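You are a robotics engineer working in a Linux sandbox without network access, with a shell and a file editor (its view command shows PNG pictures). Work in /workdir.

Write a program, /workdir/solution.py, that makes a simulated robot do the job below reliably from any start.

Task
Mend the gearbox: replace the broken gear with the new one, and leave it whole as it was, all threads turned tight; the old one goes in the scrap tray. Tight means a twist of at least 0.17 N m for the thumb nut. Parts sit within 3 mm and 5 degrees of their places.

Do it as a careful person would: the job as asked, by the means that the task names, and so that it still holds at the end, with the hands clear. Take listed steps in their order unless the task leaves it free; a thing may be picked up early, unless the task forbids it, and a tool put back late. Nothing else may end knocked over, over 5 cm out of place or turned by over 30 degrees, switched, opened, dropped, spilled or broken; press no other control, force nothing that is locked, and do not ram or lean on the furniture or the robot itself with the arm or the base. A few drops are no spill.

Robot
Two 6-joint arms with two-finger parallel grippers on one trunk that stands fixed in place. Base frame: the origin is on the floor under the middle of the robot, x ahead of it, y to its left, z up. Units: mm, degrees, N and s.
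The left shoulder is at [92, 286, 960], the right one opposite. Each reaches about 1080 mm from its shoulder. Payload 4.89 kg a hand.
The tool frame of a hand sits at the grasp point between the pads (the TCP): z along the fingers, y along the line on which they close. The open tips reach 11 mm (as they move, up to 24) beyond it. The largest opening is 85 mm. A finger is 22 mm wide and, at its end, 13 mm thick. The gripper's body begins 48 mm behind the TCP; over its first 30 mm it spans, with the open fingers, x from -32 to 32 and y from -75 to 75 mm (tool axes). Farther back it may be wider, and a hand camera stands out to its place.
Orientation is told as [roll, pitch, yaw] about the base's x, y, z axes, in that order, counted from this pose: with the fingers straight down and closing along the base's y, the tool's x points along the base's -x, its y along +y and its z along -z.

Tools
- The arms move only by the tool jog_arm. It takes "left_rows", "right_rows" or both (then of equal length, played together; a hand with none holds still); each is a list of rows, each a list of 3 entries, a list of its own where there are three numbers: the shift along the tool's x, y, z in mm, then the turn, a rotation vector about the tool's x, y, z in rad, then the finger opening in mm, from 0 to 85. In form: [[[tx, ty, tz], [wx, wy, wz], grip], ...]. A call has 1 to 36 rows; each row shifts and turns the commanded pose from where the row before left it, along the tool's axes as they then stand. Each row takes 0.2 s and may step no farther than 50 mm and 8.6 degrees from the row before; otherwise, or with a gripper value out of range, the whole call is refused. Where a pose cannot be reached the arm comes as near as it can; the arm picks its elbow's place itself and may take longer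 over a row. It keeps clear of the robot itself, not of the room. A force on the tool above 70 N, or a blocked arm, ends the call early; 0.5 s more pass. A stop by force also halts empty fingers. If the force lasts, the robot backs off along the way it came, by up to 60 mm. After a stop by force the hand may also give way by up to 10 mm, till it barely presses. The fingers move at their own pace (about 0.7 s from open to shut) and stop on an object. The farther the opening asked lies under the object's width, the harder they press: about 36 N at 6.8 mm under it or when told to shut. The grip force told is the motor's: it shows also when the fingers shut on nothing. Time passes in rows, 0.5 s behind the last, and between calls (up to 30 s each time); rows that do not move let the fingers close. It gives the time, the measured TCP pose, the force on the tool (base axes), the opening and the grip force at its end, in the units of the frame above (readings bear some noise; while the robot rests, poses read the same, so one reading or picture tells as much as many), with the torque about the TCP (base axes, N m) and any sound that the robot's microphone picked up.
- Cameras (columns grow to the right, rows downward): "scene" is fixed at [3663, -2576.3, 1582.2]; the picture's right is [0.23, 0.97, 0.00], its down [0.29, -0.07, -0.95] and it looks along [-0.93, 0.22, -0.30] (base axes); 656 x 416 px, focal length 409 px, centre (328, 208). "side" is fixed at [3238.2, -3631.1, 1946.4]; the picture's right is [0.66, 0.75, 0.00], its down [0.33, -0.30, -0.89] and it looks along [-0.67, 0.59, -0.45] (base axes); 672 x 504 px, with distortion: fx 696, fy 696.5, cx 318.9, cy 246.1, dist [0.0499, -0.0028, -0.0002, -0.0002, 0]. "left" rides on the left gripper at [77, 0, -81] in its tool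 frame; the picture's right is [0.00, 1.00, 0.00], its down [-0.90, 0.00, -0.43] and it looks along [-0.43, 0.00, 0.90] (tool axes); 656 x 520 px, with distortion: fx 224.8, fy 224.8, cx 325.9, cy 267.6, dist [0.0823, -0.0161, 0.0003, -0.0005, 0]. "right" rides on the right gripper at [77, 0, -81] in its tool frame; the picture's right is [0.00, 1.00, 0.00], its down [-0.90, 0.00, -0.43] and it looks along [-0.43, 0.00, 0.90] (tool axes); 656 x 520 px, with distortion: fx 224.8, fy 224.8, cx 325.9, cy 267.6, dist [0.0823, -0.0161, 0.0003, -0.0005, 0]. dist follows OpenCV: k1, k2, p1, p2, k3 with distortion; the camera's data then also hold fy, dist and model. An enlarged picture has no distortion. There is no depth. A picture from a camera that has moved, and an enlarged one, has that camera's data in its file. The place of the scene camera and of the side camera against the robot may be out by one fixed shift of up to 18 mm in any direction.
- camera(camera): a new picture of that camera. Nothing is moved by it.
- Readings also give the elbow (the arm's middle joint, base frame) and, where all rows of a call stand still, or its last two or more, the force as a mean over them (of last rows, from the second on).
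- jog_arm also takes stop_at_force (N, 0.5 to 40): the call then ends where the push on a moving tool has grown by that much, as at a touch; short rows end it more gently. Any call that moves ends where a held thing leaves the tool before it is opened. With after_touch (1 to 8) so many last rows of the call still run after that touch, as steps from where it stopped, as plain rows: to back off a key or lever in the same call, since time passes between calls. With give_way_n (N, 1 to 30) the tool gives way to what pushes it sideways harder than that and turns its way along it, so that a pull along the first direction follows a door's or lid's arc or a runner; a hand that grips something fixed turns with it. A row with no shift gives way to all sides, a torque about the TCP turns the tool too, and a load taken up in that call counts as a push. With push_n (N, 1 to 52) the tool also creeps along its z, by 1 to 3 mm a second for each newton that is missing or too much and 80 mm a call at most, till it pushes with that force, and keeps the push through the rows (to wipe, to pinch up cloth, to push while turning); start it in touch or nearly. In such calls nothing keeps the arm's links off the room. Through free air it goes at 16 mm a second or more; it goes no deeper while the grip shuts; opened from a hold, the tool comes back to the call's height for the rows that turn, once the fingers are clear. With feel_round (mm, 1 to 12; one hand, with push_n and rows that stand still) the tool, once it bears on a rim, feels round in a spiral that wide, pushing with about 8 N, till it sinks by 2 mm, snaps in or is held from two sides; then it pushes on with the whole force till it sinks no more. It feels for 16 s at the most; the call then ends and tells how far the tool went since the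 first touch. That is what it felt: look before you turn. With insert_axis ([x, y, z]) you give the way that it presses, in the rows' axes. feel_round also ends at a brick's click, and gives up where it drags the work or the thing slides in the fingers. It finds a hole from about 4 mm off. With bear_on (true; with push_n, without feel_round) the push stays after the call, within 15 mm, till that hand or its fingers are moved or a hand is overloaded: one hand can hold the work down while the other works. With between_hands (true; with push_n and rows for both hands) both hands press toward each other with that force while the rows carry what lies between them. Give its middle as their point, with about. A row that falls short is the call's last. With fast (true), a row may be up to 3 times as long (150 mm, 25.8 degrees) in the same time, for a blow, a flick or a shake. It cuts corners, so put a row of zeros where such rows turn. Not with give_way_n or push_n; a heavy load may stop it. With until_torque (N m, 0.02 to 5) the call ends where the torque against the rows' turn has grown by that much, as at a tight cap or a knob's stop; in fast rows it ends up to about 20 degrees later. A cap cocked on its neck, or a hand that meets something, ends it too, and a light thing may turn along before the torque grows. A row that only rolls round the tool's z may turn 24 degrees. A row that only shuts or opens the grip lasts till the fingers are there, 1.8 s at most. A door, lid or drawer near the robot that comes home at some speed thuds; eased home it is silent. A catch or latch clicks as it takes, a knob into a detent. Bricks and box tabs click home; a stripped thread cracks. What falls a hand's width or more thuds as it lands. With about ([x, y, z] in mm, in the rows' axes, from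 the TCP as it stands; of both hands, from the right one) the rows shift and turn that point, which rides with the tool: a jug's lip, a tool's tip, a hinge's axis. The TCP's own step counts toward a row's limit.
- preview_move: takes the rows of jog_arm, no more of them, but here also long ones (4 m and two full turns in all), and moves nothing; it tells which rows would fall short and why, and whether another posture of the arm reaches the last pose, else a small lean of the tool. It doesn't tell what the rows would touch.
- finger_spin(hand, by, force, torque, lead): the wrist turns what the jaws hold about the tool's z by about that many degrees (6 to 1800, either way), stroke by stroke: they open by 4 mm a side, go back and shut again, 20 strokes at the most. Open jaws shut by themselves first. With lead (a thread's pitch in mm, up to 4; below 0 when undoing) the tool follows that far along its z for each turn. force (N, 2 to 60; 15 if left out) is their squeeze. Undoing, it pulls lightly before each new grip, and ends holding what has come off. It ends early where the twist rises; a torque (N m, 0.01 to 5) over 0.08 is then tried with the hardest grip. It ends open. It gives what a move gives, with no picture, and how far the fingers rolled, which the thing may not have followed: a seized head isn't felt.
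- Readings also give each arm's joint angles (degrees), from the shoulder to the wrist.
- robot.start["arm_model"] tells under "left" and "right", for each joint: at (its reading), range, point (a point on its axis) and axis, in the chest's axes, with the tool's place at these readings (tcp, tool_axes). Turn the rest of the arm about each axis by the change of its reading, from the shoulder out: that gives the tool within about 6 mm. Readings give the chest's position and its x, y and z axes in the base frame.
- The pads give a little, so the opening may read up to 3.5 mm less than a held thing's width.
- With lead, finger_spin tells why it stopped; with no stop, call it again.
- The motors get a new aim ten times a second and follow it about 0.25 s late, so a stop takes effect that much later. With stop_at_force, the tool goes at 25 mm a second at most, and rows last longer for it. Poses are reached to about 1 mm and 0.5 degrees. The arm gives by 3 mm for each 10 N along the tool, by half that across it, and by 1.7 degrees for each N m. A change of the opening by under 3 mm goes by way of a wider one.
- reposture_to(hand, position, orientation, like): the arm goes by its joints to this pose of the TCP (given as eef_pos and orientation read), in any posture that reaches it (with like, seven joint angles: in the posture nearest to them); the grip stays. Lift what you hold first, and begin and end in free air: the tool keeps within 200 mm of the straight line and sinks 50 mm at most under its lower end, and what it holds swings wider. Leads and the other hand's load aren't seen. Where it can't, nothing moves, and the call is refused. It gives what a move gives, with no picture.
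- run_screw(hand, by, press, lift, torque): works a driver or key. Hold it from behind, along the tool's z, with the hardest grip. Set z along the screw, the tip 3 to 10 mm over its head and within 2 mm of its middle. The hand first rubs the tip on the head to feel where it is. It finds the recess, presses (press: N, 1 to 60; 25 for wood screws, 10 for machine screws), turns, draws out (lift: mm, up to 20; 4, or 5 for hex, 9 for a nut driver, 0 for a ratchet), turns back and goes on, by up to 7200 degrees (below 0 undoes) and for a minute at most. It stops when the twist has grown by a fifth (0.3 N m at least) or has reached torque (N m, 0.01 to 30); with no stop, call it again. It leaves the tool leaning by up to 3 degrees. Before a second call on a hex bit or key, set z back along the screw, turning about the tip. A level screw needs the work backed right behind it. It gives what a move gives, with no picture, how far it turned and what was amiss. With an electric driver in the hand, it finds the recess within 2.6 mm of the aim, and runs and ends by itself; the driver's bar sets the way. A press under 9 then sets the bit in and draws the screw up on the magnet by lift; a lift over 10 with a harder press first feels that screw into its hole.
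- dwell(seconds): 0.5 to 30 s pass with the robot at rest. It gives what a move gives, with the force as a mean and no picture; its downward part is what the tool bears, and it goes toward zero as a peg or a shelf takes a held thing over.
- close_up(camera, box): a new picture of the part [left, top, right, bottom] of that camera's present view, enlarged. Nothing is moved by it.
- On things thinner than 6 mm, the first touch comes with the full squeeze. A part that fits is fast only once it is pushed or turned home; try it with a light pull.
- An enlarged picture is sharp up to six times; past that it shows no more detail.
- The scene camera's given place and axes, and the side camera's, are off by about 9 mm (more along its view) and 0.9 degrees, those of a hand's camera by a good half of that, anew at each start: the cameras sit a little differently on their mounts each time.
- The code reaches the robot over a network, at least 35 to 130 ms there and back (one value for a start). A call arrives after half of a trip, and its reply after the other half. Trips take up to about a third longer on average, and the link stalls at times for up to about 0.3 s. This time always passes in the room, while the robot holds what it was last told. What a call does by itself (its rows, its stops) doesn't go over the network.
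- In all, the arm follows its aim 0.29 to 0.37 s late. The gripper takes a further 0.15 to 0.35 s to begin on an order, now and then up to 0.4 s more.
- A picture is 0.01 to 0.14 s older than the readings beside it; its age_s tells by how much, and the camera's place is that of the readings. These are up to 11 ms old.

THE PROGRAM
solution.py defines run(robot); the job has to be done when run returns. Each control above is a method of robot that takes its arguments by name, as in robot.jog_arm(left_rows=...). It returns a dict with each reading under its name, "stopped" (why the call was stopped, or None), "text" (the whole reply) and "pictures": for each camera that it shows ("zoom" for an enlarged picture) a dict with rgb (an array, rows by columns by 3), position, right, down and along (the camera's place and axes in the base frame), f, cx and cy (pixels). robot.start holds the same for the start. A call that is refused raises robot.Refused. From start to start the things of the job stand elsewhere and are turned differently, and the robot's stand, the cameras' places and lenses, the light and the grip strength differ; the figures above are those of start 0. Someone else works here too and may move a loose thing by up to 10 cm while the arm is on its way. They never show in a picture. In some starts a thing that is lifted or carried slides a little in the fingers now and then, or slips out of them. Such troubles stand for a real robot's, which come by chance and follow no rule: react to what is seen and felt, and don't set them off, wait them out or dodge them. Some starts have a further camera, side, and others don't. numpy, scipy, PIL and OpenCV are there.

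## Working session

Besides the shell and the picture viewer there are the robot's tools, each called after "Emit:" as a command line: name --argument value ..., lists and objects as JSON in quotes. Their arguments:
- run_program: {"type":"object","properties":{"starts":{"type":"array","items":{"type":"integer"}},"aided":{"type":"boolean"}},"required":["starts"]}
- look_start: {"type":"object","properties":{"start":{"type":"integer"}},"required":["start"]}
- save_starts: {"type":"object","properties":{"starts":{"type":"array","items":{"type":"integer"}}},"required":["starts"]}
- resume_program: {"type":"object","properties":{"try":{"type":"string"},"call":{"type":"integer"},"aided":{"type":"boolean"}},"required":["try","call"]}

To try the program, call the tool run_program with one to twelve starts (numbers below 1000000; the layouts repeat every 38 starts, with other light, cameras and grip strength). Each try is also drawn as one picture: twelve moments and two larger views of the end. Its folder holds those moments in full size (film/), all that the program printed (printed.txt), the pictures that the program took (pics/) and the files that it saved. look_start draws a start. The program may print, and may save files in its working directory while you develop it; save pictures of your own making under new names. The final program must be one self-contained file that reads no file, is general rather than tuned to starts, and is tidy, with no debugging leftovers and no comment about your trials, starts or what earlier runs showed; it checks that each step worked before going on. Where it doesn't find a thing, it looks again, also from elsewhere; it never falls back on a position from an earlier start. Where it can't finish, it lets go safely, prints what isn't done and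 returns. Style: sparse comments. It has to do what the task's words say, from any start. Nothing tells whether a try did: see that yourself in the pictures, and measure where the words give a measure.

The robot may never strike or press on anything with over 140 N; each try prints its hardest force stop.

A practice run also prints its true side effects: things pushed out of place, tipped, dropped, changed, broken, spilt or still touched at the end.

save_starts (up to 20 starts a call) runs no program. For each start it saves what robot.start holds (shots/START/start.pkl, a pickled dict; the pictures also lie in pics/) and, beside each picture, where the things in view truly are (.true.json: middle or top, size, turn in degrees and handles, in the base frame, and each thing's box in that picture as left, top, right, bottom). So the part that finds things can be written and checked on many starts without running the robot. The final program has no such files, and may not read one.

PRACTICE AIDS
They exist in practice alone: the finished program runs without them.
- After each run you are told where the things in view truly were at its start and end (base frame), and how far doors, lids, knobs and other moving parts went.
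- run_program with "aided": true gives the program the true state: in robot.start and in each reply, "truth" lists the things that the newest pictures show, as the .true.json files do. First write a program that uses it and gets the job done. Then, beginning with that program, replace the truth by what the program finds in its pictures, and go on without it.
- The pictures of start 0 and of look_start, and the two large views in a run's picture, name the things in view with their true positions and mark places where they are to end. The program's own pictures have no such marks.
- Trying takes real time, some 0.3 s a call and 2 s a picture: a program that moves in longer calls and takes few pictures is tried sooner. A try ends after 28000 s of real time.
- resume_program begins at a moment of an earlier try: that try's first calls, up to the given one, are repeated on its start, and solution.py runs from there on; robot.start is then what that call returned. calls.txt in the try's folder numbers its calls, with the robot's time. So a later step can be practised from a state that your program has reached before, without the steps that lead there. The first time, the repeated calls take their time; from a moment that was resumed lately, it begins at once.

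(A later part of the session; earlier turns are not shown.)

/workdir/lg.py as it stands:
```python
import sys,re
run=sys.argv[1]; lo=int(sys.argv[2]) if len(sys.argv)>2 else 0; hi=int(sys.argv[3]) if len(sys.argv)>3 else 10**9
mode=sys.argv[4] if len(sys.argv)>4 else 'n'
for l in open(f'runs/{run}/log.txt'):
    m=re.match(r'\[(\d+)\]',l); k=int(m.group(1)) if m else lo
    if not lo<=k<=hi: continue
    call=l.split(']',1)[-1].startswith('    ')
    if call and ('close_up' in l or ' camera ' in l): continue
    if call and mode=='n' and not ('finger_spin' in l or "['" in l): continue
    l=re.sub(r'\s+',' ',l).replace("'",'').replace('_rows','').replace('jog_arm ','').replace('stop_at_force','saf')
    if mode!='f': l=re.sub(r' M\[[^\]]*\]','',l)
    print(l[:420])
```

```bash
cd /workdir && cat src/e_job.py
```

```text
# ---- Looking for things

class Lookout:
    """Knows the bench and where the parts are, and looks for them with the hands' cameras."""

    def __init__(self, robot):
        self.robot = robot
        self.hands = [Hand(robot, "left"), Hand(robot, "right")]
        self.box = self.bench = None

    def move_both(self, *frames):
        goals = [hand.stance(frame) for hand, frame in zip(self.hands, frames)]
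        count = max(len(copy.copy(hand).rows(goal, 45)) for hand, goal in zip(self.hands, goals))
        reply = self.robot.jog_arm(**{hand.side + "_rows": hand.rows(goal, 45, count) + hand.still(2)
                                      for hand, goal in zip(self.hands, goals)})
        for hand in self.hands:
            hand.follow(reply)

    def use(self, hand):
        for other in self.hands:
            if other is not hand and np.linalg.norm(other.frame.p - other.home.p) > 10:
                other.travel(self.bench, other.home)
        return hand

    def nearest(self, point):
        return min(self.hands, key=lambda hand: apart(hand.shoulder, point))

    def lying(self, but=None):
        return [part for part in self.parts if part.place not in (None, "hand") and part is not but]

    def refresh(self, but=None):
        self.bench.furnish(self.lying(but))

    def measure_box(self, box, views):
        """Takes close looks at the gearbox with both hands; gives its pose if enough of them agree."""
        close_ups = []
        for hand in sorted(self.hands, key=lambda h: -apart(h.shoulder, box.p)):
            poses = [hand.viewpoint(box(KNOB) + shift * unit(np.cross(UP, box.p - hand.shoulder)), *view)
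                     for shift, *view in ((0, 220, 0, 35), (0, 200, 70), (70, 280, 0), (-70, 210, 0), (0, 200, -70))]
            self.move_both(*(poses[0].raised(60) if h is hand else h.home for h in self.hands))
            for k, pose in enumerate(poses):
                hand.move(pose, settle=5)
                close_ups.append(hand.close_up(box(BOX_CORNERS)))
                if k in (1, 2, 4):
                    views.append(hand.look())
            hand.draw_back(60)
        box, agreeing = calibrate(close_ups, box)
        note("box", box.p, box.yaw, len(agreeing), [h.lens.error for h in self.hands])  # dev
        return box if all(sum(view.lens is hand.lens for view in agreeing) >= 2 for hand in self.hands) else None

    def survey(self):
        views = []
        for x, y, z, yaw, lean in ((600, 230, 1120, 0, 20), (600, 300, 1150, -25, 25), (520, 170, 1150, 20, 30), (680, 200, 1150, 0, 15)):
            self.move_both(*(frame_of([x, y * hand.sign, z, yaw * hand.sign, -lean, 0]) for hand in self.hands))
            for hand in self.hands:
                views.append(hand.look())
                if len(views) <= 2:
                    views[-1].balance()
            rough = find_gearbox(views)
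            self.box = rough and self.measure_box(rough, views)
            if self.box:
                break
        else:
            raise Lost("the gearbox is not in sight")
        self.bench = Bench(self.box, views)
        dump_map(self, views)  # dev
        self.nuts = [Nut(self.box @ Frame([x, 0, NUT_SEAT])) for x in (-STUD, STUD)]
        self.cover = Cover(self.box.raised(COVER_SEAT))
        self.old, self.new = BrokenGear(self.box.raised(GEAR_SEAT)), Gear(self.box.raised(GEAR_SEAT), None)
        self.tray = Tray(self.box, None)
        self.parts = [*self.nuts, self.cover, self.old, self.new, self.tray]
        for part in (self.tray, self.new):
            spots = np.array([spot for view in views for spot in self.sightings(view, part)]).reshape(-1, 3)
            near = apart(spots[:, None], spots) < 20
            if near.sum(1).max(initial=0) >= 2:
                part.frame, part.place = Frame(np.median(spots[near[near.sum(1).argmax()]], 0)), "bench"
            note(part.name, part.place, part.frame.p, len(spots), near.sum(1).max(initial=0))  # dev
        for part in (self.tray, self.new):
            if part is self.tray or part.place is None:
                self.find(part)
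            self.bench.forget(part)

    def sightings(self, view, part):
        """Places on the bench where a patch of the part's colour and size lies, the nearest to its last place first."""
        gearbox = [self.box(solid) for solid in (STAND, np.vstack(WORKS), *[BASE] * isinstance(part, Gear))]
        known = [p.frame.p for p in self.lying(part) if p.place != "box" and p is not self.tray and part is not self.tray]
        spots = []
        for pixel, area in sum((blobs(view, part.colours[0], gearbox, shade) for shade in (0.9, 0.55, 1.15)), []):
            spot = view.at_height(pixel, self.bench.z + part.middle) - part.middle * UP
            if (part.area[0] < area * view.pixel_area(spot) < part.area[1] and self.bench.top[self.bench.cells(spot)]
                    and not view.veil(spot[None])[0] and all(apart(spot, other) > 12 for other in known + spots)
                    and apart(spot, self.nearest(spot).shoulder) < 1060):
                spots.append(spot)
        return sorted(spots, key=lambda spot: apart(spot, part.frame.p))

    def locate(self, hand, part, guess):
        """Takes a close look at a place on the bench; notes the part's pose if it stands upright there."""
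        view = hand.close_up(guess + prism(ring(part.radius + 15, 12), 0, 25))
        for spot in sorted(self.sightings(view, part), key=lambda spot: apart(spot, guess))[:2] + [guess] * (part is self.tray):
            slack = 12 if part is self.tray else 2.5
            frame, share = fit(view, part.shape, Frame(spot, part.frame.yaw), [slack, slack, 0, 0, 0, part.period / 3])
            note("locate", part.name, frame.p, frame.yaw, "blob", spot - frame.p, "was", part.frame.p - frame.p, share)  # dev
            if share > part.likeness:
                part.frame, part.place = frame, "bench"
                return True
        return False

    def viewpoints(self, hand, target, distance):
        """Three safe poses with a free line of sight to a point, from directions well apart."""
        options, chosen = [], []
        for extra, yaw, aside in itertools.product((0, 80, 160), (0, 45, -45, 90, -90), (-0.9, 0, 0.9)):
            pose = hand.viewpoint(target, distance + extra, yaw, aside=aside)
            sight = (pose @ hand.mount).p - target
            blocked = (self.bench.headroom(target + np.geomspace(0.04, 1, 30)[:, None] * sight, 0) < 4).sum()
            if self.bench.headroom(hand.body(pose, fingers(85, 85))).min() > 20 and hand.spare(pose) > 0:
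                options.append((0.4 * blocked + extra / 300 + abs(yaw) / 500, unit(sight), pose))
        while options and len(chosen) < 3:
            chosen.append(min(options, key=lambda o: o[0] + max((2 * o[1] @ c[1] for c in chosen), default=o[1][2])))
            options = [o for o in options if o[1] @ chosen[-1][1] < 0.97]
        return [pose for _, _, pose in chosen]

    def unclear(self, view, part):
        """The pixels in which something else could be taken for the part."""
        image = np.zeros(view.size[::-1], np.uint8)
        for solid in MOTORS if isinstance(part, Nut) else (BASE, STAND):
            paint(image, view.project(self.box(solid)), 1)
        paint(image, view.project(self.box(PLATE)), 0)
        covered = self.cover.place == "box"
        solids = [self.box(solid) for solid in WORKS if not covered]
        solids += [p.frame(solid) for p in self.lying(part) for solid in p.solids
                   if p not in (self.tray, self.cover) and not (covered and p.place == "box" and isinstance(p, Gear))]
        for solid in solids:
            paint(image, view.project(solid + 2 * unit(solid - solid.mean(0))), 1)
        return image

    def examine(self, part, frame, half_x, half_y, height):
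        """Looks into a space from three sides; notes the part's pose, whatever it is, if it lies there."""
        places = frame(np.mgrid[-half_x:half_x + 1:4.0, -half_y:half_y + 1:4.0, 5:height:4.0].reshape(3, -1).T)
        hand, views = self.use(self.nearest(frame.p)), []
        for pose in self.viewpoints(hand, frame.p + 10 * UP, 200 + max(half_x, part.radius)):
            hand.travel(self.bench, pose, 85, settle=5)
            views.append(hand.close_up(frame(prism(oblong(half_x + part.radius, half_y + part.radius), 0, height + 10))))
        keep_examined(self, part, views, places)  # dev
        found = views and fallen_poses(views, [self.unclear(view, part) for view in views], part, places)
        if not found:
            return False

        def sunk(pose):
            return max(self.bench.z - part.bottom(pose), 0)

        pose = max(found, key=lambda f: f[1] * (1 - 0.03 * np.clip(sunk(f[0]) - 2.5, 0, 6) - f[0].tilt / 9000))[0]
        yaw = part.frame.yaw + wrap(pose.yaw - part.frame.yaw, 180)
        offset = pose.p - part.seat.p
        if (pose.tilt < 8 and apart(pose.p, part.seat.p) < 5 and -3 < offset[2] < 9
                and (part is not self.cover or abs(wrap(yaw - part.seat.yaw, 180)) < 5)):
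            part.frame, part.place = part.seat.raised(max(offset[2] - 1, 0)), "box"
        elif pose.tilt < 15 and pose.p[2] < self.bench.z + 3 and not self.tray.holds(pose.p):
            part.frame, part.place = Frame([*pose.p[:2], self.bench.z], yaw), "bench"
        else:
            part.frame, part.place = pose.raised(sunk(pose)) @ Frame([0, 0, 0], round(wrap(yaw - pose.yaw))), "astray"
        note("examined", part.name, part.place, part.frame(part.middle * UP), "axis", pose.R[:, 2], pose.tilt, yaw, "sunk", sunk(pose))  # dev
        return True

    def find(self, part):
        """Looks for a part around its last place, on and beside the gearbox, and then all over the bench."""
        part.place, last = None, np.r_[part.frame.p[:2], self.bench.z]
        self.refresh()
        grid = [np.array([x, y, self.bench.z]) for x in (550, 750, 950) for y in (-350, -120, 120, 350)]
        grid = sorted((p for p in grid if self.bench.top[self.bench.cells(p)]), key=lambda p: apart(p, last))
        beside = [(self.box @ Frame([x, y, 0]), half_x, half_y, 36) for side in (-1, 1)
                  for x, y, half_x, half_y in ((105 * side, 0, 24, 60), (0, 52 * side, 88, 24))]
        on_top = [(self.box @ Frame([x, 0, NUT_SEAT if self.cover.place == "box" else 94]), 48, 36, 44) for x in (-42, 42)]
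        spaces = {k: sorted(group, key=lambda space: apart(space[0].p, last)) for k, group in ((0, on_top), (3, beside))}
        tried, cluttered = [], []
        for k, (target, yaw) in enumerate([(last, 0), (last, 70), (last, -70), *((p, 0) for p in grid)]):
            hand = self.use(self.nearest(target))
            hand.travel(self.bench, hand.viewpoint(target, 430, yaw), 85, settle=4)
            for spot in self.sightings(hand.look(), part)[:5]:
                height = self.bench.fixed[self.bench.cells(spot)]
                note("sighting", part.name, spot, height)  # dev
                if part is self.tray:
                    self.locate(hand, part, spot)
                elif height < 120 and all(apart(spot, other) > 15 for other in tried[-8:]):
                    tried.append(spot)
                    if height > 10 and min(apart(spot, self.box.p), apart(spot, self.tray.frame.p) + 50) > 120:
                        cluttered.append(spot)
                    else:
                        self.examine(part, Frame(spot), 28, 28, 40)
                if part.place:
                    return
            if part is not self.tray and any(self.examine(part, *space) for space in spaces.get(k, [])):
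                return
        if not any(self.examine(part, Frame(spot), 36, 36, 90) for spot in sorted(cluttered, key=lambda p: apart(p, last))[:8]):
            raise Lost(f"the {part.name} is not in sight")

    def inspect(self, hand):
        """Measures how the part sits in the fingers."""
        part = hand.part
        view = hand.close_up(part.surroundings(hand.frame @ hand.held, 8), at_load=True)
        frame, share = fit(view, part.shape, view.hand @ hand.held, [2.5, 0.6, 2.5, 1, 4, min(part.period / 3, 5)], view.hand.R)
        held = view.hand.inverse() @ frame
        note("inspect", part.name, held.p, Rotation.from_matrix(held.R @ hand.held.R.T).as_rotvec(degrees=True), "was", hand.held.p, share)  # dev
        if share > part.likeness:
            hand.held = held
        return share > part.likeness

    def in_seat(self, hand, part):
        """Draws the open hand back and looks whether a part sits in its place."""
        hand.draw_back(50, settle=4)
        for yaw in (None, 60, -60):
            if yaw:
                hand.travel(self.bench, hand.viewpoint(part.seat.p, 170, yaw), settle=4)
            view = hand.close_up(part.surroundings(part.seat, 12))
            frame, share = fit(view, part.shape, Frame(part.seat.p, part.frame.yaw), [0.4, 0.4, 3, 2, 2, min(part.period / 3, 10)])
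            note("seat", part.name, frame.p - part.seat.p, frame.tilt, wrap(frame.yaw - part.seat.yaw, part.period), share)  # dev
            if share > 0.5 and -2.5 < frame.p[2] - part.seat.p[2] < 3.5 and frame.tilt < 4:
                part.frame = Frame(part.seat.p, frame.yaw)
                return True
        return False

    def mesh(self, hand):
        """The turn at which the new gear's teeth fall between those of both small gears."""
        hand.travel(self.bench, hand.viewpoint(self.box([0, 0, PIN_TOP]), 190), settle=4)
        view = hand.close_up(self.box(lifted(oblong(62, 28), PIN_TOP - 8)))
        phases = []
        for x in (-PINION, PINION):
            gap_inward = self.box @ Frame([x, 0, GEAR_SEAT], PINION_TOOTH / 2)
            frame, share = fit(view, SMALL_GEAR, gap_inward, [0.4, 0.4, 0.5, 0, 0, PINION_TOOTH / 3])
            note("pinion", frame.p - gap_inward.p, wrap(frame.yaw - gap_inward.yaw, PINION_TOOTH), share)  # dev
            if share > 0.4:
                phases.append(np.exp(-2j * np.pi * (frame.yaw - gap_inward.yaw) / PINION_TOOTH))
        return self.box.yaw + np.angle(sum(phases)) / (2 * np.pi) * TOOTH
```

```bash
cd /workdir && cat src/f_handling.py src/g_job.py
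```

```text
# ---- Taking things up and setting them down

LEANS = (0, 12, -12, 24, -24, 36, -36, 48, -48, 57, -57)


class Handler(Lookout):
    def holder(self, part):
        return next(hand for hand in self.hands if hand.part is part)

    def seat_hands(self, part):
        """The hands that can work at the part's seat: those with reach to spare, else the better one."""
        spare = [hand.spare(part.seat.raised(part.grip_height + 20)) for hand in self.hands]
        return [hand for hand, reach in zip(self.hands, spare) if reach >= min(max(spare), 15)]

    def cost(self, hand, frame, *points):
        """How unfit a pose is: out of reach, near to things, leaning along the arm, or with the wrist near its stop."""
        twist = hand.twist(frame)
        if hand.spare(frame) < 3 or twist > 173:
            return math.inf
        along_arm = abs(frame.R[:, 2] @ turn(UP * hand.arm(frame)[0])[:, 0])
        return self.bench.risk(hand.body(frame, *points)) + twist / 20 + 60 * along_arm

    def square_grasps(self, hand, part):
        """Poses that hold an upright part as it must be held to go into its seat, each with its drawback."""
        if part is self.cover:
            holds = [Frame(part.grip_height * UP, yaw) for yaw in (-90, 90)]
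            return [(hand.twist(part.seat @ hold) / 10, part.frame @ hold) for hold in holds]
        step = 180 if isinstance(part, Gear) and part.place == "box" else 15
        return [(0, Frame(part.frame.p + part.grip_height * UP, self.box.yaw + yaw)) for yaw in range(0, 360, step)]

    def loose_grasps(self, hand, part):
        """Poses that hold a part however it lies, the fingers staying above its lowest point; each with drawback and width."""
        axis, floor, heading = part.frame.R[:, 2], part.bottom(part.frame), bearing(part.frame.p - hand.shoulder)
        for point, width, step, level in part.grips:
            tips = pad_tips(width)
            for yaw, lean in itertools.product(range(0, 360, step), LEANS):
                across = (turn(UP * (heading + yaw)) if step < 180 else part.frame.R @ turn(UP * yaw))[:, 1]
                across = unit(across - (across @ axis) * axis)
                up = unit(UP - across[2] * across)
                R = np.c_[np.cross(across, up), across, up] @ turn([0, lean, 0])
                for aside in (-8, -4, 0, 4, 8):
                    grasps = [(depth, Frame(part.frame(point) - R @ [aside, 0, tips[0, 2] + depth], R)) for depth in (7, 5, 3.5, 2.3)]
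                    grasps = [(depth, grasp) for depth, grasp in grasps if abs(across[2]) < 0.7
                              and grasp(tips)[:, 2].min() > floor + 1 and part.frame.inverse()(grasp(tips))[:, 2].min() > level]
                    for depth, grasp in grasps[::2]:
                        held = grasp.inverse() @ part.frame
                        if held(part.hull)[:, 2].max() < 42:
                            righting = 0 if part is self.old else 4 * release(part, held, width, range(-60, 61, 3))[0]
                            yield 400 + 2 * (grasp.tilt + width + abs(aside)) + 150 * abs(across[2]) - 10 * depth + righting, grasp, width

    def plan_grasp(self, part, hands):
        """The best hand, pose and width for taking a part, with a liking for the given hands; and whether the hold is square."""
        self.refresh(part)
        options = []
        for hand in self.hands:
            grasps = [(*grasp, part.width, True) for grasp in self.square_grasps(hand, part) if part.place != "astray"]
            if part.place != "box":
                grasps += [(*grasp, False) for grasp in self.loose_grasps(hand, part)]
            for drawback, grasp, width, square in grasps:
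                failures = sum(np.linalg.norm(grasp.p - missed.p) < 8 and np.trace(grasp.R.T @ missed.R) > 2.7 for missed in part.missed)
                cost = self.cost(hand, grasp, *[fingers(width, width + 16)] * (part.place != "box"))
                options.append((cost + drawback + 150 * failures + (300 if square else 60) * (hand not in hands)
                                - min(hand.spare(grasp.raised(12)), 30), hand, grasp, width, square))
        self.refresh()
        cost, hand, grasp, width, square = min(options, key=lambda option: option[0], default=[math.inf] * 5)
        if cost == math.inf:
            raise Lost(f"the {part.name} is out of reach")
        note("grasp", part.name, hand.side, hand.stance(grasp), "cost", cost, "spare", hand.spare(grasp), width, square)  # dev
        return self.use(hand), grasp, width, square

    def miss(self, part, grasp, why):
        part.missed.append(grasp)
        part.place = None
        raise Mishap(f"the {part.name} was not taken: {why}")

    def reach_round(self, hand, part, grasp, height=14):
        above = hand.within_reach(grasp.backed(height))
        hand.move(above, settle=1)
        if not hand.at(above, 5):
            self.miss(part, grasp, "the arm fell short")
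        if hand.feel(grasp, 8, 3) and not hand.at(grasp, 3):
            self.miss(part, grasp, "the fingers met something")

    def shut_and_lift(self, hand, part, width, square, height):
        grasp = hand.frame
        hand.set_grip(0)
        if abs(hand.width - width) > max(3, width / 4):
            hand.set_grip(width + 14)
            self.miss(part, grasp, "the fingers missed it")
        hand.part, hand.span, hand.square, part.place = part, hand.width, square, "hand"
        hand.held = hand.frame.inverse() @ part.frame
        hand.held.p[1] = 0
        self.refresh()
        if hand.feel(hand.within_reach(frame_of(hand.aim).raised(height)), 20, 4):
            self.let_go(hand, None)
            self.miss(part, grasp, "it is stuck")
        hand.draw_back(12 if square else 35)

    def let_go(self, hand, place):
        part, hand.part = hand.part, None
        part.frame, part.place, part.fell = hand.frame @ hand.held, place, False
        hand.set_grip(hand.span + 14)
        self.refresh()

    def lift_off(self, part):
        """Takes a part out of the gearbox, unscrewing it if it is a nut."""
        hand, grasp, width, _ = self.plan_grasp(part, self.seat_hands(part))
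        hand.travel(self.bench, hand.within_reach(grasp.raised(35)), width + 14)
        self.reach_round(hand, part, grasp)
        if isinstance(part, Nut):
            for _ in range(8):
                stopped, _ = hand.spin(-1800, force=20)
                if "come off" in stopped or "nothing" in stopped:
                    break
            part.frame = Frame(hand.frame.p - part.grip_height * UP, hand.frame.yaw)
            if "come off" not in stopped:
                self.miss(part, grasp, "it did not come off its thread")
        self.shut_and_lift(hand, part, width, True, 8 if isinstance(part, Nut) else 18)

    def pick(self, part, hands):
        """Takes up a loose part; one on the bench after a last look, which may call the attempt off."""
        hand, grasp, width, square = self.plan_grasp(part, hands)
        if part.place == "bench":
            planned = part.frame
            lookout = hand.within_reach(grasp.raised(48)) if grasp.tilt < 40 else hand.viewpoint(planned.p, 260)
            hand.travel(self.bench, lookout, width + 16, settle=4)
            if not self.locate(hand, part, planned.p):
                self.find(part)
                if part.place == "bench" and apart(part.frame.p, planned.p) < 10:
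                    part.place = "astray"
                return
            swing = wrap(part.frame.yaw - planned.yaw, 180) if part is self.cover else 0
            if apart(part.frame.p, planned.p) > 10 or abs(swing) > 8:
                return
            grasp = Frame(part.frame.p, swing) @ Frame(grasp.p - planned.p, grasp.R)
        if not square:
            hand.travel(self.bench, hand.within_reach(grasp.backed(60)), width + 16)
        self.reach_round(hand, part, grasp, 14 if square else 28)
        self.shut_and_lift(hand, part, width, square, 10)

    def take(self, part, hands):
        for _ in range(8):
            if part.place == "hand":
                return self.holder(part)
            if part.place is None:
                self.find(part)
            elif part.place == "box":
                self.lift_off(part)
            else:
                self.pick(part, hands)
        raise Mishap(f"the {part.name} could not be taken")

    def spots(self, part, hands):
        """Bare places for a part that all the given hands reach upright, each with the effort it takes, the best first."""
        bench = self.bench
        points = bench.points[::3, ::3][bench.room[::3, ::3] > 25]
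        points = points[np.all([np.abs(apart(points, hand.shoulder) - 640) < 245 for hand in hands], 0)]
        spots = []
        for yaw in (0, 90, -90) if part is self.cover else (0,):
            rim = bench.cells(points[:, None] + Frame([0, 0, 0], part.seat.yaw + yaw)(part.footprint))
            room, edge = bench.room[rim].min(1), bench.edge[rim].min(1)
            effort = (apart(points, part.seat.p) + 0.3 * apart(points, hands[0].shoulder) + abs(yaw) / 3
                      + 4 * np.clip(40 - room, 0, 40) + 1.2 * np.clip(160 - edge, 0, 160))
            spots += [(effort[k], Frame(points[k], part.seat.yaw + yaw)) for k in np.flatnonzero(room >= 10)]
        return sorted(spots, key=lambda spot: spot[0])

    def parking(self, hand, hands):
        """Where to set the held part down, leaving room for the cover if that is still to come."""
        part, rest = hand.part, hand.resting()
        self.refresh()
        if self.cover.place == "box" and self.old.place == "box":
            for _, spot in self.spots(self.cover, self.seat_hands(self.cover)[:1])[:1]:
                self.bench.furnish([*self.lying(), Cover(spot)])
        spots = self.spots(part, [hand, *hands])
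        options = [(effort + self.cost(hand, turned @ rest, fingers(hand.span, hand.span + 16)), turned)
                   for effort, spot in spots[:30] + spots[30:400:12]
                   for yaw in range(0, 360, 360 if part is self.cover else 30) for turned in [spot @ Frame([0, 0, 0], yaw)]]
        self.refresh()
        cost, spot = min(options, key=lambda option: option[0], default=(math.inf, None))
        if cost == math.inf:
            raise Mishap(f"there is no room for the {part.name}")
        note("parking", part.name, hand.stance(spot @ rest), cost, "tilt", (rest @ hand.held).tilt, "fall", part.bottom(rest @ hand.held))  # dev
        return spot

    def set_down(self, hand, pose):
        """Lowers the held part till it touches or the fingers can go no lower; tells whether it may be let go."""
        above = hand.within_reach(pose.raised(14))
        hand.move(above, settle=1)
        if not hand.at(above, 5):
            return False
        touched = hand.feel(pose.raised(-7 if hand.square else -1), 3, 1.5)
        return not hand.square or touched and hand.frame.p[2] < pose.p[2] + 7

    def park(self, part, hands=()):
        """Sets the held part on the bench, as upright as the hold allows."""
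        hand = self.use(self.holder(part))
        for _ in range(6):
            spot = self.parking(hand, hands)
            patch = spot(np.vstack([part.footprint, part.footprint + 10 * unit(part.footprint)]))
            hand.travel(self.bench, hand.within_reach((spot @ hand.resting()).raised(60)), settle=3)
            sure = hand.square and self.inspect(hand)
            if not self.bench.confirm_bare(hand.look(), patch):
                note("spot is taken")  # dev
                continue
            if self.set_down(hand, spot @ hand.resting()):
                self.let_go(hand, "bench" if sure else None)
                part.frame = Frame([*part.frame.p[:2], self.bench.z], part.frame.yaw)
                return hand.draw_back(35)
            self.bench.bare[self.bench.cells(patch)] = False
            hand.draw_back(40)
        raise Mishap(f"the {part.name} could not be set down")

    def fetch(self, part):
        """Gets a part squarely into a hand that reaches its seat, by way of the bench if need be."""
        hands = self.seat_hands(part)
        for _ in range(8):
            hand = self.take(part, hands)
            if hand in hands and hand.square and hand.held.tilt < 4:
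                return hand
            self.park(part, hands[:1])
        raise Mishap(f"no square grip on the {part.name}")

    def insert(self, hand, seats, top):
        """Lowers the held part into one of the seats, over a pin or studs that end at the height top."""
        part, is_gear = hand.part, isinstance(hand.part, Gear)
        options = [(self.cost(hand, pose) + 30 * abs(pose.R[:, 1] @ self.box.R[:, 0]) * is_gear, k)
                   for k, pose in enumerate(seat @ hand.held.inverse() for seat in seats)]
        seat = seats[min(options)[1]]
        entry = self.box.p[2] + top - seat.p[2]
        hand.travel(self.bench, hand.within_reach((seat @ hand.held.inverse()).raised(entry + 14)), settle=4)
        for attempt in range(3):
            if not self.inspect(hand) or hand.held.tilt > 5:
                break
            pose = seat @ hand.held.inverse()
            hand.move(pose.raised(entry + 4), step=3, settle=2)
            hand.feel(pose.raised(-4), 8, 1.0)
            coaxing = [hand.press, *[hand.wiggle] * is_gear]
            if attempt or part is not self.cover:
                coaxing += [hand.feel_round, *[hand.wiggle] * is_gear]
            while part.frame.p[2] > seat.p[2] + 1.8 and coaxing:
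                note("inserting", part.name, part.frame.p[2] - seat.p[2], hand.frame.p - pose.p, hand.force)  # dev
                coaxing.pop(0)()
            note("inserted", part.name, part.frame.p[2] - seat.p[2], hand.frame.p - pose.p, hand.force)  # dev
            if part.frame.p[2] < seat.p[2] + 1.8:
                return
            hand.move(hand.within_reach(pose.raised(entry + 14)), step=5, settle=3)
        self.park(part)
        part.place = None
        raise Mishap(f"the {part.name} does not go in as it is held")


# ---- The job

class Job(Handler):
    def put_aside(self, part):
        for _ in range(8):
            if part.place is None:
                self.find(part)
            if part.place == "bench":
                return
            self.take(part, self.seat_hands(part))
            self.park(part)
        raise Mishap(f"the {part.name} does not come to stand on the bench")

    def tray_poses(self, hand):
        """Poses that bring the held gear to the middle of the tray's floor, leaning as far as the reach asks."""
        floor, rest, poses = self.tray.frame.p + Tray.floor * UP, hand.resting([0]), []
        for yaw in range(0, 360, 30):
            pose = hand.within_reach((Frame(floor, yaw) @ rest).raised(70), floor + 70 * UP).raised(-70)
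            poses.append(pose.raised(floor[2] - pose(hand.front())[:, 2].min()))
        return sorted((p for p in poses if p.tilt < 36), key=lambda p: self.cost(hand, p, fingers(hand.span, hand.span + 14)))

    def lay_in_tray(self, hand):
        part = hand.part
        for _ in range(4):
            poses, planned = self.tray_poses(hand), self.tray.frame.p
            if not poses:
                break
            hand.travel(self.bench, poses[0].raised(70), settle=3)
            if not (self.locate(hand, self.tray, planned)
                    or any(self.locate(hand, self.tray, spot) for spot in self.sightings(hand.look(), self.tray)[:2])):
                break
            self.refresh()
            if apart(self.tray.frame.p, planned) < 12:
                pose = Frame(poses[0].p + self.tray.frame.p - planned, poses[0].R)
                hand.move(pose.raised(40))
                if not self.set_down(hand, pose):
                    break
                self.let_go(hand, "tray")
                hand.draw_back(60, settle=3)
                view = hand.close_up(self.tray.surroundings(self.tray.frame, 10))
                middle, around = (view.project(Frame(part.frame.p)(lifted(ring(radius, 24), 4))) for radius in (12, 32))
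                note("in tray", view.sample(view.mask("dull"), middle, 0).mean(), view.sample(view.mask("red"), around, 0).mean())  # dev
                if view.sample(view.mask("dull"), middle, 0).mean() < 0.5 or view.sample(view.mask("red"), around, 0).mean() < 0.4:
                    part.place = None
                return
        self.park(part, [self.nearest(self.tray.frame.p)])

    def scrap(self, part):
        for _ in range(6):
            if part.place is None:
                self.find(part)
            if part.place in ("bench", "astray"):
                self.find(self.tray)
                # One that has fallen into the tray is laid down anew, if it can be taken.
                if self.tray.holds(part.frame(part.middle * UP)) and (part.missed or not part.fell):
                    part.place = "tray"
            if part.place != "tray":
                self.lay_in_tray(self.take(part, [self.nearest(self.tray.frame.p)]))
            if part.place == "tray":
                return
        raise Mishap("the broken gear did not get into the tray")

    def put_in(self, part, seats, top):
        hand = self.fetch(part)
        self.insert(hand, seats, top)
        self.let_go(hand, "box")
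        return hand

    def confirm(self, hand, part):
        if not self.in_seat(hand, part):
            part.place = None
            raise Mishap(f"the {part.name} does not sit right")

    def fit_gear(self, part):
        self.put_aside(part)
        part.seat = Frame(part.seat.p, self.mesh(self.use(self.seat_hands(part)[0])))
        self.confirm(self.put_in(part, [part.seat @ Frame([0, 0, 0], k * TOOTH) for k in range(14)], PIN_TOP), part)

    def fit_cover(self, part):
        self.confirm(self.put_in(part, [part.seat], STUD_TOP), part)

    def screw_on(self, part):
        hand = self.put_in(part, [Frame(part.seat.p + THREAD * UP, yaw) for yaw in range(0, 360, 30)], STUD_TOP)
        hand.move(Frame(part.seat.p + (THREAD + part.grip_height) * UP, hand.frame.yaw), settle=2)
        rolled = 0
        for torque in (TIGHT,) * 4 + (0.8 * TIGHT,) * 2:
            stopped, angle = hand.spin(1800, force=15, torque=torque)
            rolled += angle
            if "rose to the torque" in stopped or "nothing" in stopped:
                break
        note("rolled", rolled)  # dev
        if "rose to the torque" not in stopped or rolled < 0.75 * 360 * THREAD / PITCH:
            part.place = None
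            raise Mishap("the thumb nut did not run down tight")
        self.confirm(hand, part)

    def back_off(self):
        for hand in self.hands:
            hand.aim = hand.stance(hand.frame)
            if hand.frame.p[2] < self.bench.z + 200:
                if not hand.part:
                    hand.set_grip(max(hand.grip, 30))
                hand.draw_back(35)

    def attempt(self, step, *arguments):
        """Does a step, going on after mishaps from wherever the things then are; tells whether it is done."""
        searches = 0
        for k in range(12):
            try:
                if k and self.bench:
                    self.back_off()
                step(*arguments)
                return True
            except (Mishap, self.robot.Refused) as mishap:
                print(f"Mishap: {mishap}")
                note("MISHAP", mishap)  # dev
                searches += isinstance(mishap, Lost)
                if searches == 2:
                    break
        return False

    def withdraw(self):
        """Sets down whatever is still held and takes the hands away."""
        self.back_off()
        for hand in self.hands:
            if hand.part:
                self.park(hand.part)
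        self.use(None)

    def work(self, first=0):
        """Gives the steps that are not done."""
        if not first and not self.attempt(self.survey):
            return ["everything: the gearbox, the new gear or the tray was not found"]
        steps = [("taking off the first thumb nut", self.put_aside, self.nuts[0]),
                 ("taking off the second thumb nut", self.put_aside, self.nuts[1]),
                 ("taking off the cover", self.put_aside, self.cover),
                 ("putting the broken gear in the scrap tray", self.scrap, self.old),
                 ("fitting the new gear", self.fit_gear, self.new),
                 ("fitting the cover", self.fit_cover, self.cover),
                 ("tightening the first thumb nut", self.screw_on, self.nuts[0]),
                 ("tightening the second thumb nut", self.screw_on, self.nuts[1])]
        del steps[:first]  # dev
        checkpoint(self, 8 - len(steps))  # dev
        while steps and self.attempt(*steps[0][1:]):
            del steps[0]
            checkpoint(self, 8 - len(steps))  # dev
        self.attempt(self.withdraw)
        return [name for name, _, _ in steps]


def run(robot):
    undone = Job(robot).work()
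    print("Not done: " + "; ".join(undone) if undone else "The gearbox is mended.")
```

```bash
cd /workdir && cat src/z_dev.py; ls runs; ls runs/024* | head -40
```

```text
import pickle, time, traceback
np.set_printoptions(suppress=True, precision=2, linewidth=200)
LOG = []
DEV = dict(calls=0, shown=0, t=0.0, robot=None)


def note(*a):
    line = f"[{DEV['calls']}] " + " ".join(f"{x:.2f}" if isinstance(x, (float, np.floating)) else str(x) for x in a)
    with open("log.txt", "a") as f:
        f.write(line + "\n")


def show(view, shape, frame, m):
    im = view.rgb[..., ::-1].copy()
    for pts, col in ((view.project(frame(m.points)), (0, 255, 0)), (m.pixels[m.weight > 0.3], (0, 0, 255))):
        for u in pts:
            if np.all(np.abs(u) < 5000):
                cv2.circle(im, tuple(np.round(u * 8).astype(int)), 6, col, -1, cv2.LINE_AA, 3)
    im = im[::-1, ::-1].copy()
    cv2.putText(im, f"{m.share(frame):.2f}", (5, im.shape[0] - 8), 0, 0.7, (0, 255, 255), 2)
    DEV["shown"] += 1
    if shape is not GEARBOX or m.share(frame) < 0.6:
        cv2.imwrite(f"fit_{DEV['calls']:03d}_{DEV['shown']:03d}.jpg", im)


def show_silhouettes(sils, found, k):
    rows = []
    for frame, score in sorted(found, key=lambda f: -f[1])[:2]:
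        tiles, agree = [], float(agreement(sils, frame))
        for s in sils:
            im = np.stack([s.view.sample(s.view.rgb[..., c].astype(np.float32), s.spots, 0).reshape(s.SIZE, -1) for c in (2, 1, 0)], -1)
            im = (255 * (im / 255) ** 0.7).astype(np.uint8)
            vt = np.repeat((127 + 100 * s.votes).astype(np.uint8)[..., None], 3, -1)
            cs, _ = cv2.findContours(s.draw(frame), cv2.RETR_EXTERNAL, cv2.CHAIN_APPROX_NONE)
            for t in (im, vt):
                t = np.ascontiguousarray(t); cv2.drawContours(t, cs, -1, (0, 255, 0) if t is im else (0, 0, 255), 1); tiles.append(t)
        im = np.hstack(tiles)
        cv2.putText(im, f"{frame.tilt:.0f} {score:.0f} {agree:.2f}", (3, 12), 0, 0.45, (0, 255, 255), 1)
        note("silhouette", frame.p, frame.tilt, score, agree)
        rows.append(im)
    cv2.imwrite(f"sil_{DEV['calls']:03d}{'abc'[k]}.jpg", np.vstack(rows))


def keep_examined(job, part, views, places):
    pics = [dict(rgb=cv2.imencode(".png", v.rgb)[1], position=v.given.p, right=v.given.R[:, 0], down=v.given.R[:, 1], along=v.given.R[:, 2],
                 f=v.f[0], fy=v.f[1], cx=v.centre[0] + .5, cy=v.centre[1] + .5, dist=v.dist) for v in views]
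    bench = copy.copy(job.bench); bench.points = None; bench.heights = bench.heights[:1]; bench.room = bench.edge = bench.fixed = None
    state = dict((a, b) for a, b in job.__dict__.items() if a not in ("robot", "hands")); state["bench"] = bench
    with open(f"exam_{DEV['calls']:03d}.pkl", "wb") as f:
        Saver(f).dump(dict(job=state, part=part, pics=pics, lenses=[v.lens for v in views], places=places.astype(np.float32)))


def dump_map(job, views):
    b = job.bench
    im = cv2.applyColorMap((b.heights[0] * 0.85).astype(np.uint8), cv2.COLORMAP_JET)
    im[b.bare] = 255
    im[~b.top] = 60
    cv2.imwrite("map.png", cv2.resize(im[::-1, ::-1], None, fx=2, fy=2, interpolation=cv2.INTER_NEAREST))
    ims = [cv2.resize((v.rgb[..., ::-1] * (1 - 0.5 * m[..., None] * np.array([1, 0, 1]))).astype(np.uint8)[::-1, ::-1], (328, 260)) for v, m in zip(views, b.masks)]
    cv2.imwrite("masks.jpg", np.vstack([np.hstack(ims[:4]), np.hstack(ims[-4:])]))
    del b.masks


def checkpoint(job, k):
    note("=== STEP", k)
    hands = [dict((a, b) for a, b in h.__dict__.items() if a not in ("robot", "first")) for h in job.hands]
    firsts = [dict(rgb=h.first.rgb, position=h.first.given.p, right=h.first.given.R[:, 0], down=h.first.given.R[:, 1], along=h.first.given.R[:, 2],
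                   f=h.first.f[0], fy=h.first.f[1], cx=h.first.centre[0] + .5, cy=h.first.centre[1] + .5, dist=h.first.dist) for h in job.hands]
    state = dict(job=dict((a, b) for a, b in job.__dict__.items() if a not in ("robot", "hands")), hands=hands, firsts=firsts, calls=DEV["calls"], k=k)
    with open(f"state{k}.pkl", "wb") as f:
        Saver(f).dump(state)


class Saver(pickle.Pickler):
    def persistent_id(self, o):
        if isinstance(o, type) and globals().get(o.__name__) is o and o.__name__ in ("Frame", "Lens", "Nut", "Cover", "Gear", "BrokenGear", "Tray", "Bench", "View"):
            return o.__name__


class Loader(pickle.Unpickler):
    def persistent_load(self, n):
        return globals()[n]


def restore(robot, data):
    import io
    state = Loader(io.BytesIO(data)).load()
    job = Job.__new__(Job)
    job.__dict__.update(state["job"]); job.robot = robot; job.hands = []
    for d, pic in zip(state["hands"], state["firsts"]):
        h = Hand.__new__(Hand); h.__dict__.update(d); h.robot = robot; h.first = View(pic, h.lens); job.hands.append(h)
    DEV["calls"] = state["calls"]
    return job, state["k"]


class Recorder:
    def __init__(self, robot):
        self.__dict__["inner"] = robot

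    def __getattr__(self, name):
        f = getattr(self.inner, name)
        if name in ("start", "Refused"):
            return f

        def call(**k):
            DEV["calls"] += 1
            o = f(**k)
            sides = [s for s in ("left", "right") if s + "_rows" in k or k.get("hand") == s]
            opt = {a: (len(b) if a.endswith("_rows") else b) for a, b in k.items()}
            txt = " ".join(f"{s[0]} {o[s + '_eef_pos']} {o[s + '_orientation']} F{o[s + '_ft_force']} M{o[s + '_moment']} w{o[s + '_gripper_width']} g{o[s + '_grip_force']}" for s in sides)
            if name == "finger_spin" and not DEV.get("keys"): DEV["keys"] = 1; note("keys", list(o))
            extra = [l for l in o["text"].split("\n") if not l.startswith(("left_", "right_", "time_s", "chest", "left joints", "right joints"))] if sides else ""
            note("   ", o.get("time_s", ""), name, opt, txt, extra or "")
            if name in ("camera", "close_up") and o.get("truth") and DEV["calls"] > 30:
              try:
                T = o["truth"]; T = T.get("things", T) if isinstance(T, dict) else T
                with open("truth.txt", "a") as out:
                    out.write(f"[{DEV['calls']}] " + "; ".join(f"{t['name']} {t.get('centre')} {t.get('yaw')} {t.get('tilt')}" for t in T if t["name"] in ("thumb nut", "gear cover", "new gear", "broken gear", "scrap tray")) + "\n")
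              except Exception as e:
                note("truth?", str(o["truth"])[:300])
            return o
        return call


_run = run


def run(robot):
    try:
        _run(Recorder(robot))
    except Exception:
        print(traceback.format_exc()[-150:])
        note(traceback.format_exc())
003_start7
004_start7
005_start7
006_start7
007_start7
008_start7
009_start0
009_start1
009_start10
009_start15
009_start2
009_start3
009_start4
009_start5
009_start6
009_start7
009_start8
009_start9
010_start0
010_start15
010_start3
010_start6
010_start7
011_start0
011_start15
011_start6
011_start7
012_start6
013_start7
014_start7
016_start0
016_start1
016_start10
016_start11
016_start12
016_start15
016_start2
016_start3
016_start4
016_start5
016_start8
016_start9
017_start1
018_start1
019_start4
020_start4
020_start8
020_start9
021_start4
021_start8
021_start9
022_start11
022_start2
022_start9
023_start13
023_start2
023_start20
023_start5
024_start44
024_start45
024_start51
024_start52
024_start55
024_start56
024_start57
024_start59
024_start60
024_start61
024_start62
024_start63
runs/024_start44:
calls.txt
exam_107.pkl
exam_143.pkl
exam_149.pkl
exam_161.pkl
film
film.png
fit_037_021.jpg
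fit_050_022.jpg
fit_066_023.jpg
fit_079_024.jpg
fit_092_025.jpg
fit_110_026.jpg
fit_113_027.jpg
fit_113_028.jpg
fit_115_029.jpg
fit_122_030.jpg
fit_127_031.jpg
fit_129_032.jpg
fit_163_033.jpg
fit_170_034.jpg
fit_175_035.jpg
fit_177_036.jpg
fit_184_037.jpg
fit_193_038.jpg
fit_195_039.jpg
fit_202_040.jpg
fit_211_041.jpg
log.txt
map.png
masks.jpg
pics
printed.txt
sil_107a.jpg
sil_161a.jpg
solution.py
state0.pkl
state1.pkl
state2.pkl
```

```bash
cd /workdir && python lg.py 024_start44 90 135 a | cut -c1-330
```

```text
[90] 558.60 {right: 2} r [838.6, -150.0, 895.0] [0.1, 0.0, 89.9] F[-0.3, -0.3, -0.3] w16.0 g36.7 
[91] 563.40 {right: 20} r [868.5, 137.2, 850.5] [1.7, -16.0, 29.3] F[-0.5, -0.3, -0.7] w16.0 g36.6 
[92] locate scrap tray [878.93 140.91 739.45] 77.79 blob [-11.49 -9.73 0. ] was [-2.47 0.23 0. ] 0.57 
[93] 565.00 {right: 2} r [871.3, 135.7, 821.2] [1.7, -16.0, 29.3] F[-0.1, 0.1, -0.1] w16.0 g36.9 
[94] 566.20 {right: 2} r [871.0, 135.8, 795.0] [1.7, -16.0, 29.3] F[0.9, 0.2, 0.2] w16.0 g37.3 
[95] 569.50 {right: 15, saf: 3} r [871.3, 135.7, 779.2] [1.7, -16.0, 29.3] F[0.3, -0.1, -0.1] w16.0 g37.2 ["stopped in row 14 (right hand): the force on the tool changed by as much as was asked; the commanded pose now lies on the rows line, as far along as the tool got"] 
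[96] 571.00 {right: 2} r [871.3, 135.7, 779.3] [1.7, -16.0, 29.3] F[0.3, -0.4, 0.7] w30.3 g0.1 
[97] 573.80 {right: 10} r [856.8, 126.4, 836.8] [1.7, -16.0, 29.3] F[0.6, 0.0, -0.1] w30.3 g0.1 
[98] in tray 0.33 1.00 
[99] 578.60 {right: 15} r [449.0, -329.7, 1099.1] [0.2, 0.1, -0.2] F[0.1, 0.8, -0.1] w30.3 g0.1 
[100] 583.00 {left: 14} l [822.2, 160.5, 1066.1] [-0.3, 0.2, -18.8] F[0.8, 0.5, -0.4] w85.3 g0.0 
[101] sighting broken gear [877.04 136.35 739.45] 0.00 
[102] 586.50 {left: 12} l [946.8, 272.0, 828.8] [-0.3, 0.2, -18.8] F[-0.2, 0.0, 0.5] w85.3 g0.0 
[104] 591.00 {left: 18} l [812.1, -58.2, 884.9] [-0.1, 0.0, -19.2] F[-0.1, -0.2, 0.4] w85.3 g0.0 
[106] 594.70 {left: 14} l [879.3, 134.4, 884.6] [-0.1, 0.0, -19.2] F[-0.4, 0.7, -1.8] w85.3 g0.0 
[107] anchor broken gear [865.04 136.35 748.45] [0.6 0.61 0.75] 
[107] silhouette [876.05 137.37 745.28] 2.38 8473.66 0.91 
[107] silhouette [876.48 137.88 742.96] 29.78 7421.58 0.85 
[107] examined broken gear astray [876.26 137.4 750.28] axis [0.04 0.01 1. ] 2.38 -147.88 sunk 0 
[108] 602.00 {left: 9} l [820.4, 161.0, 1064.6] [-0.2, 0.2, -18.7] F[-0.3, -0.4, -1.7] w85.3 g0.1 
[109] sighting scrap tray [875.39 142.93 739.45] 0.00 
[110] locate scrap tray [876.5 140.92 739.45] 77.50 blob [-1.55 -0.09 0. ] was [ 2.43 -0.01 0. ] 0.80 
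[110] === STEP 4 
[111] 605.60 {left: 10} l [449.2, 329.8, 1101.5] [0.0, 0.0, 0.1] F[-0.3, 0.4, 0.1] w85.3 g0.1 
[112] 609.40 {right: 15} r [855.4, -144.9, 947.9] [0.2, -0.1, 19.0] F[-0.4, -0.9, 0.5] w30.3 g0.1 
[113] pinion [ 0.07 -0.11 -0.01] 0.03 0.95 
[113] pinion [ 0.04 -0.3 -0.08] 0.06 0.98 
[113] grasp new gear right [ 726.29 -126.45 770.65 -0.13 0. 0. ] cost -29.33 spare 199.10 16 True 
[114] 615.00 {right: 10} r [726.8, -126.4, 819.6] [0.3, -0.1, -0.3] F[-1.5, 0.2, -0.1] w31.9 g0.0 
[115] locate new gear [ 726.46 -127.38 739.45] 1.82 blob [-0.73 0. 0. ] was [-0.17 0.92 0. ] 0.99 
[116] 616.90 {right: 2} r [726.8, -127.1, 784.8] [0.3, -0.1, -0.3] F[0.2, -0.9, 0.8] w31.9 g0.0 
[117] 618.70 {right: 5, saf: 8} r [726.5, -127.2, 770.6] [0.3, -0.1, -0.3] F[-0.6, 0.0, -0.7] w31.9 g0.0 
[118] 621.30 {right: 2} r [725.4, -127.1, 770.3] [0.3, -0.1, -0.3] F[0.2, 0.2, 0.4] w16.0 g37.1 
[119] 622.60 {right: 3, saf: 20} r [726.4, -127.2, 780.4] [0.3, -0.1, -0.3] F[-0.1, -0.1, 0.7] w16.0 g37.0 
[120] 623.70 {right: 2} r [726.5, -127.1, 793.2] [0.3, -0.1, -0.3] F[-0.1, -0.8, 0.7] w16.0 g36.9 
[121] 629.00 {right: 22} r [839.9, -152.6, 894.5] [0.3, -0.2, 87.4] F[-0.5, 0.1, 0.1] w16.0 g36.7 
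[122] inspect new gear [ -0.28 -0.36 -30.62] [ 0.35 -0.42 0.11] was [ 1.01 0. -30.85] 0.91 
[123] 631.20 {right: 6} r [839.0, -150.2, 883.7] [-0.2, 1.4, 87.3] F[-0.6, 0.2, 0.7] w16.0 g36.9 
[124] 636.70 {right: 24, saf: 8} r [839.9, -149.9, 865.5] [-0.3, 1.4, 87.4] F[-1.6, -0.3, 7.9] w16.0 g37.2 
[124] inserted new gear 0.84 [ 0.64 -0.3 0.84] [-1.6 -0.3 7.9] 
[125] 638.60 {right: 2} r [839.9, -149.9, 865.6] [-0.2, 1.4, 87.3] F[-0.3, 0.7, 0.0] w29.5 g0.1 
[126] 641.40 {right: 10} r [839.1, -148.9, 910.2] [-0.2, 1.4, 87.3] F[0.0, -0.7, -0.3] w29.5 g0.2 
[127] seat new gear [-0.17 -0.9 0.88] 0.23 -0.39 0.99 
[127] === STEP 5 
[127] grasp cover right [ 835.02 -329.9 768.45 89.68 0. 0. ] cost -24.36 spare 146.45 16 True 
[128] 647.80 {right: 12} r [833.8, -329.1, 817.1] [0.1, -0.1, 89.4] F[-0.3, 0.3, -0.2] w31.4 g0.0 
[129] locate cover [ 834.26 -329.72 739.45] -0.52 blob [0.04 1.15 0. ] was [ 0.77 -0.19 0. ] 1.00 
[130] 649.20 {right: 2} r [832.8, -328.1, 783.8] [0.1, -0.1, 89.4] F[-1.4, 0.4, -0.6] w31.4 g0.1 
[131] 651.20 {right: 6, saf: 8} r [835.6, -330.2, 768.1] [0.1, -0.2, 89.4] F[0.4, -0.4, 0.3] w31.4 g0.0 
[132] 652.90 {right: 2} r [835.6, -330.2, 768.0] [0.1, -0.2, 89.4] F[-0.1, 0.3, 0.6] w0.2 g30.0 
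[133] 654.60 {right: 2} r [835.6, -330.2, 768.0] [0.1, -0.2, 89.4] F[1.3, -0.5, 0.5] w30.0 g0.0 
[133] MISHAP the cover was not taken: the fingers missed it 
[134] 655.70 {right: 2} r [835.6, -330.1, 768.0] [0.1, -0.2, 89.4] F[-0.3, -0.4, -0.5] w30.0 g0.1 
[135] 657.30 {right: 4} r [835.8, -330.0, 802.6] [0.1, -0.2, 89.4] F[-0.3, 0.4, -0.3] w30.0 g0.0 
```

```bash
cd /workdir && python lg.py 024_start59 143 160 a | cut -c1-330; echo; python lg.py 024_start62 126 140 a | cut -c1-330
```

```text
[143] 745.20 finger_spin {hand: left, by: 1800, lead: 1.0, force: 15, torque: 0.34} l [790.0, -32.2, 881.9] [0.5, 0.9, -170.1] F[-0.3, 0.5, -0.2] w37.1 g0.0 [fingers rolled: 1040.0, strokes: 7] 
[144] 809.90 finger_spin {hand: left, by: 1800, lead: 1.0, force: 15, torque: 0.34} l [789.6, -32.4, 880.5] [0.4, -0.1, -169.8] F[0.2, 0.5, 0.1] w37.1 g0.1 [fingers rolled: 900.0, strokes: 6] 
[145] 846.70 finger_spin {hand: left, by: 1800, lead: 1.0, force: 15, torque: 0.34} l [790.3, -32.3, 879.4] [-0.3, 0.0, -5.5] F[-0.4, 0.2, -0.3] w37.1 g0.1 [fingers rolled: 230.0, strokes: 4, stopped: the twist at the wrist rose to the torque asked for] 
[145] rolled 2170.00 
[146] 849.30 {left: 9} l [790.3, -32.1, 928.8] [-0.4, -0.1, -5.5] F[-0.2, -0.6, -0.5] w38.1 g0.0 
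[147] seat thumb nut [-0.78 0.28 0.84] 0.13 2.25 0.95 
[147] === STEP 7 
[147] grasp thumb nut right [ 790.27 -270.13 766.37 74.92 0. 0. ] cost -23.34 spare 181.80 24.50 True 
[148] 854.80 {left: 12} l [449.9, 332.3, 1100.8] [-0.1, 0.0, -0.2] F[0.0, 1.0, -0.2] w38.1 g0.2 
[149] 858.40 {right: 14} r [786.9, -269.1, 814.8] [0.0, 0.0, 74.9] F[0.5, 0.2, -1.5] w40.8 g0.0 
[150] locate thumb nut [ 789.62 -270.01 739.87] 89.86 blob [ 0.02 -0.32 0. ] was [ 0.66 -0.13 0. ] 0.94 
[151] 859.70 {right: 2} r [784.5, -268.6, 781.5] [0.0, 0.0, 74.9] F[-0.4, 0.6, 0.6] w40.8 g0.1 
[151] MISHAP the thumb nut was not taken: the arm fell short 
[152] 861.80 {right: 2} r [784.8, -268.7, 780.6] [0.0, 0.0, 74.9] F[-0.8, 0.3, 0.1] w40.8 g0.0 
[153] 863.30 {right: 4} r [786.1, -268.7, 815.0] [-0.1, 0.0, 74.9] F[0.3, 1.0, -0.4] w40.8 g0.0 
[154] 866.50 {right: 12} r [732.6, -282.0, 1065.4] [0.0, 0.1, 11.7] F[-0.6, 0.1, 0.0] w85.2 g0.0 
[155] sighting thumb nut [ 789.19 -269.57 739.87] 0.00 
[156] 869.60 {right: 11} r [728.3, -408.2, 827.3] [0.1, 0.2, -33.2] F[0.3, -0.6, -0.2] w85.2 g0.1 
[158] 874.60 {right: 20} r [926.4, -333.9, 833.3] [0.0, -0.3, 56.9] F[0.4, 0.3, 0.1] w85.2 g0.1 
[160] 879.80 {right: 22} r [790.1, -273.1, 887.8] [-0.1, 0.3, -78.3] F[0.4, 0.2, 0.7] w85.2 g0.1 

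[126] inspect cover [ -0. -1.11 -29.73] [ 0.21 -0.09 0.08] was [ 0.65 0. -29.75] 0.98 
[127] 649.80 {left: 6} l [789.4, 50.5, 899.8] [-0.6, 0.9, -0.5] F[-0.3, 0.7, -0.5] w16.1 g35.6 
[128] 655.30 {left: 24, saf: 8} l [790.4, 50.7, 881.0] [-0.5, 0.9, -0.5] F[-0.3, -1.9, 0.8] w16.1 g36.3 ["stopped in row 24 (left hand): the force on the tool changed by as much as was asked; the commanded pose now lies on the rows line, as far along as the tool got"] 
[128] inserted cover 0.84 [0.3 0.18 0.83] [-0.3 -1.9 0.8] 
[129] 656.90 {left: 2} l [790.4, 50.7, 881.0] [-0.5, 0.9, -0.5] F[0.8, -0.3, 1.3] w30.7 g0.0 
[130] 659.40 {left: 9} l [790.1, 52.7, 931.3] [-0.5, 0.9, -0.5] F[-0.3, -0.4, -1.0] w30.7 g0.1 
[131] seat cover [0.26 0.22 0.2 ] 0.31 0.03 0.99 
[131] === STEP 6 
[131] grasp thumb nut left [699.91 194.29 765.95 -15.04 0. 0. ] cost -23.01 spare 249.78 24.50 True 
[132] 664.70 {left: 11} l [697.8, 192.4, 812.4] [-0.1, -0.1, -15.1] F[0.3, -0.1, 0.0] w40.7 g0.2 
[133] locate thumb nut [700.94 193.3 739.45] -30.17 blob [-0.41 0.76 0. ] was [-1.03 0.99 0. ] 0.90 
[134] 666.10 {left: 2} l [696.0, 191.4, 779.1] [-0.1, -0.1, -15.1] F[0.4, 0.5, -0.1] w40.7 g0.1 
[134] MISHAP the thumb nut was not taken: the arm fell short 
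[135] 667.20 {left: 2} l [696.0, 191.5, 779.3] [-0.1, -0.1, -15.1] F[-0.9, 0.3, 0.7] w40.7 g0.0 
[136] 668.80 {left: 4} l [700.2, 193.9, 816.8] [-0.1, -0.1, -15.1] F[0.4, -0.3, -0.1] w40.7 g0.1 
[137] 671.50 {left: 10} l [647.6, 216.5, 1065.0] [-0.2, 0.3, -19.4] F[-0.2, -0.5, 0.1] w84.7 g0.1 
[138] sighting thumb nut [701.16 195.16 739.45] 0.00 
[139] 674.90 {left: 12} l [674.4, 46.7, 827.5] [-0.2, 0.3, -19.4] F[0.2, -0.5, 0.0] w84.7 g0.0 
```

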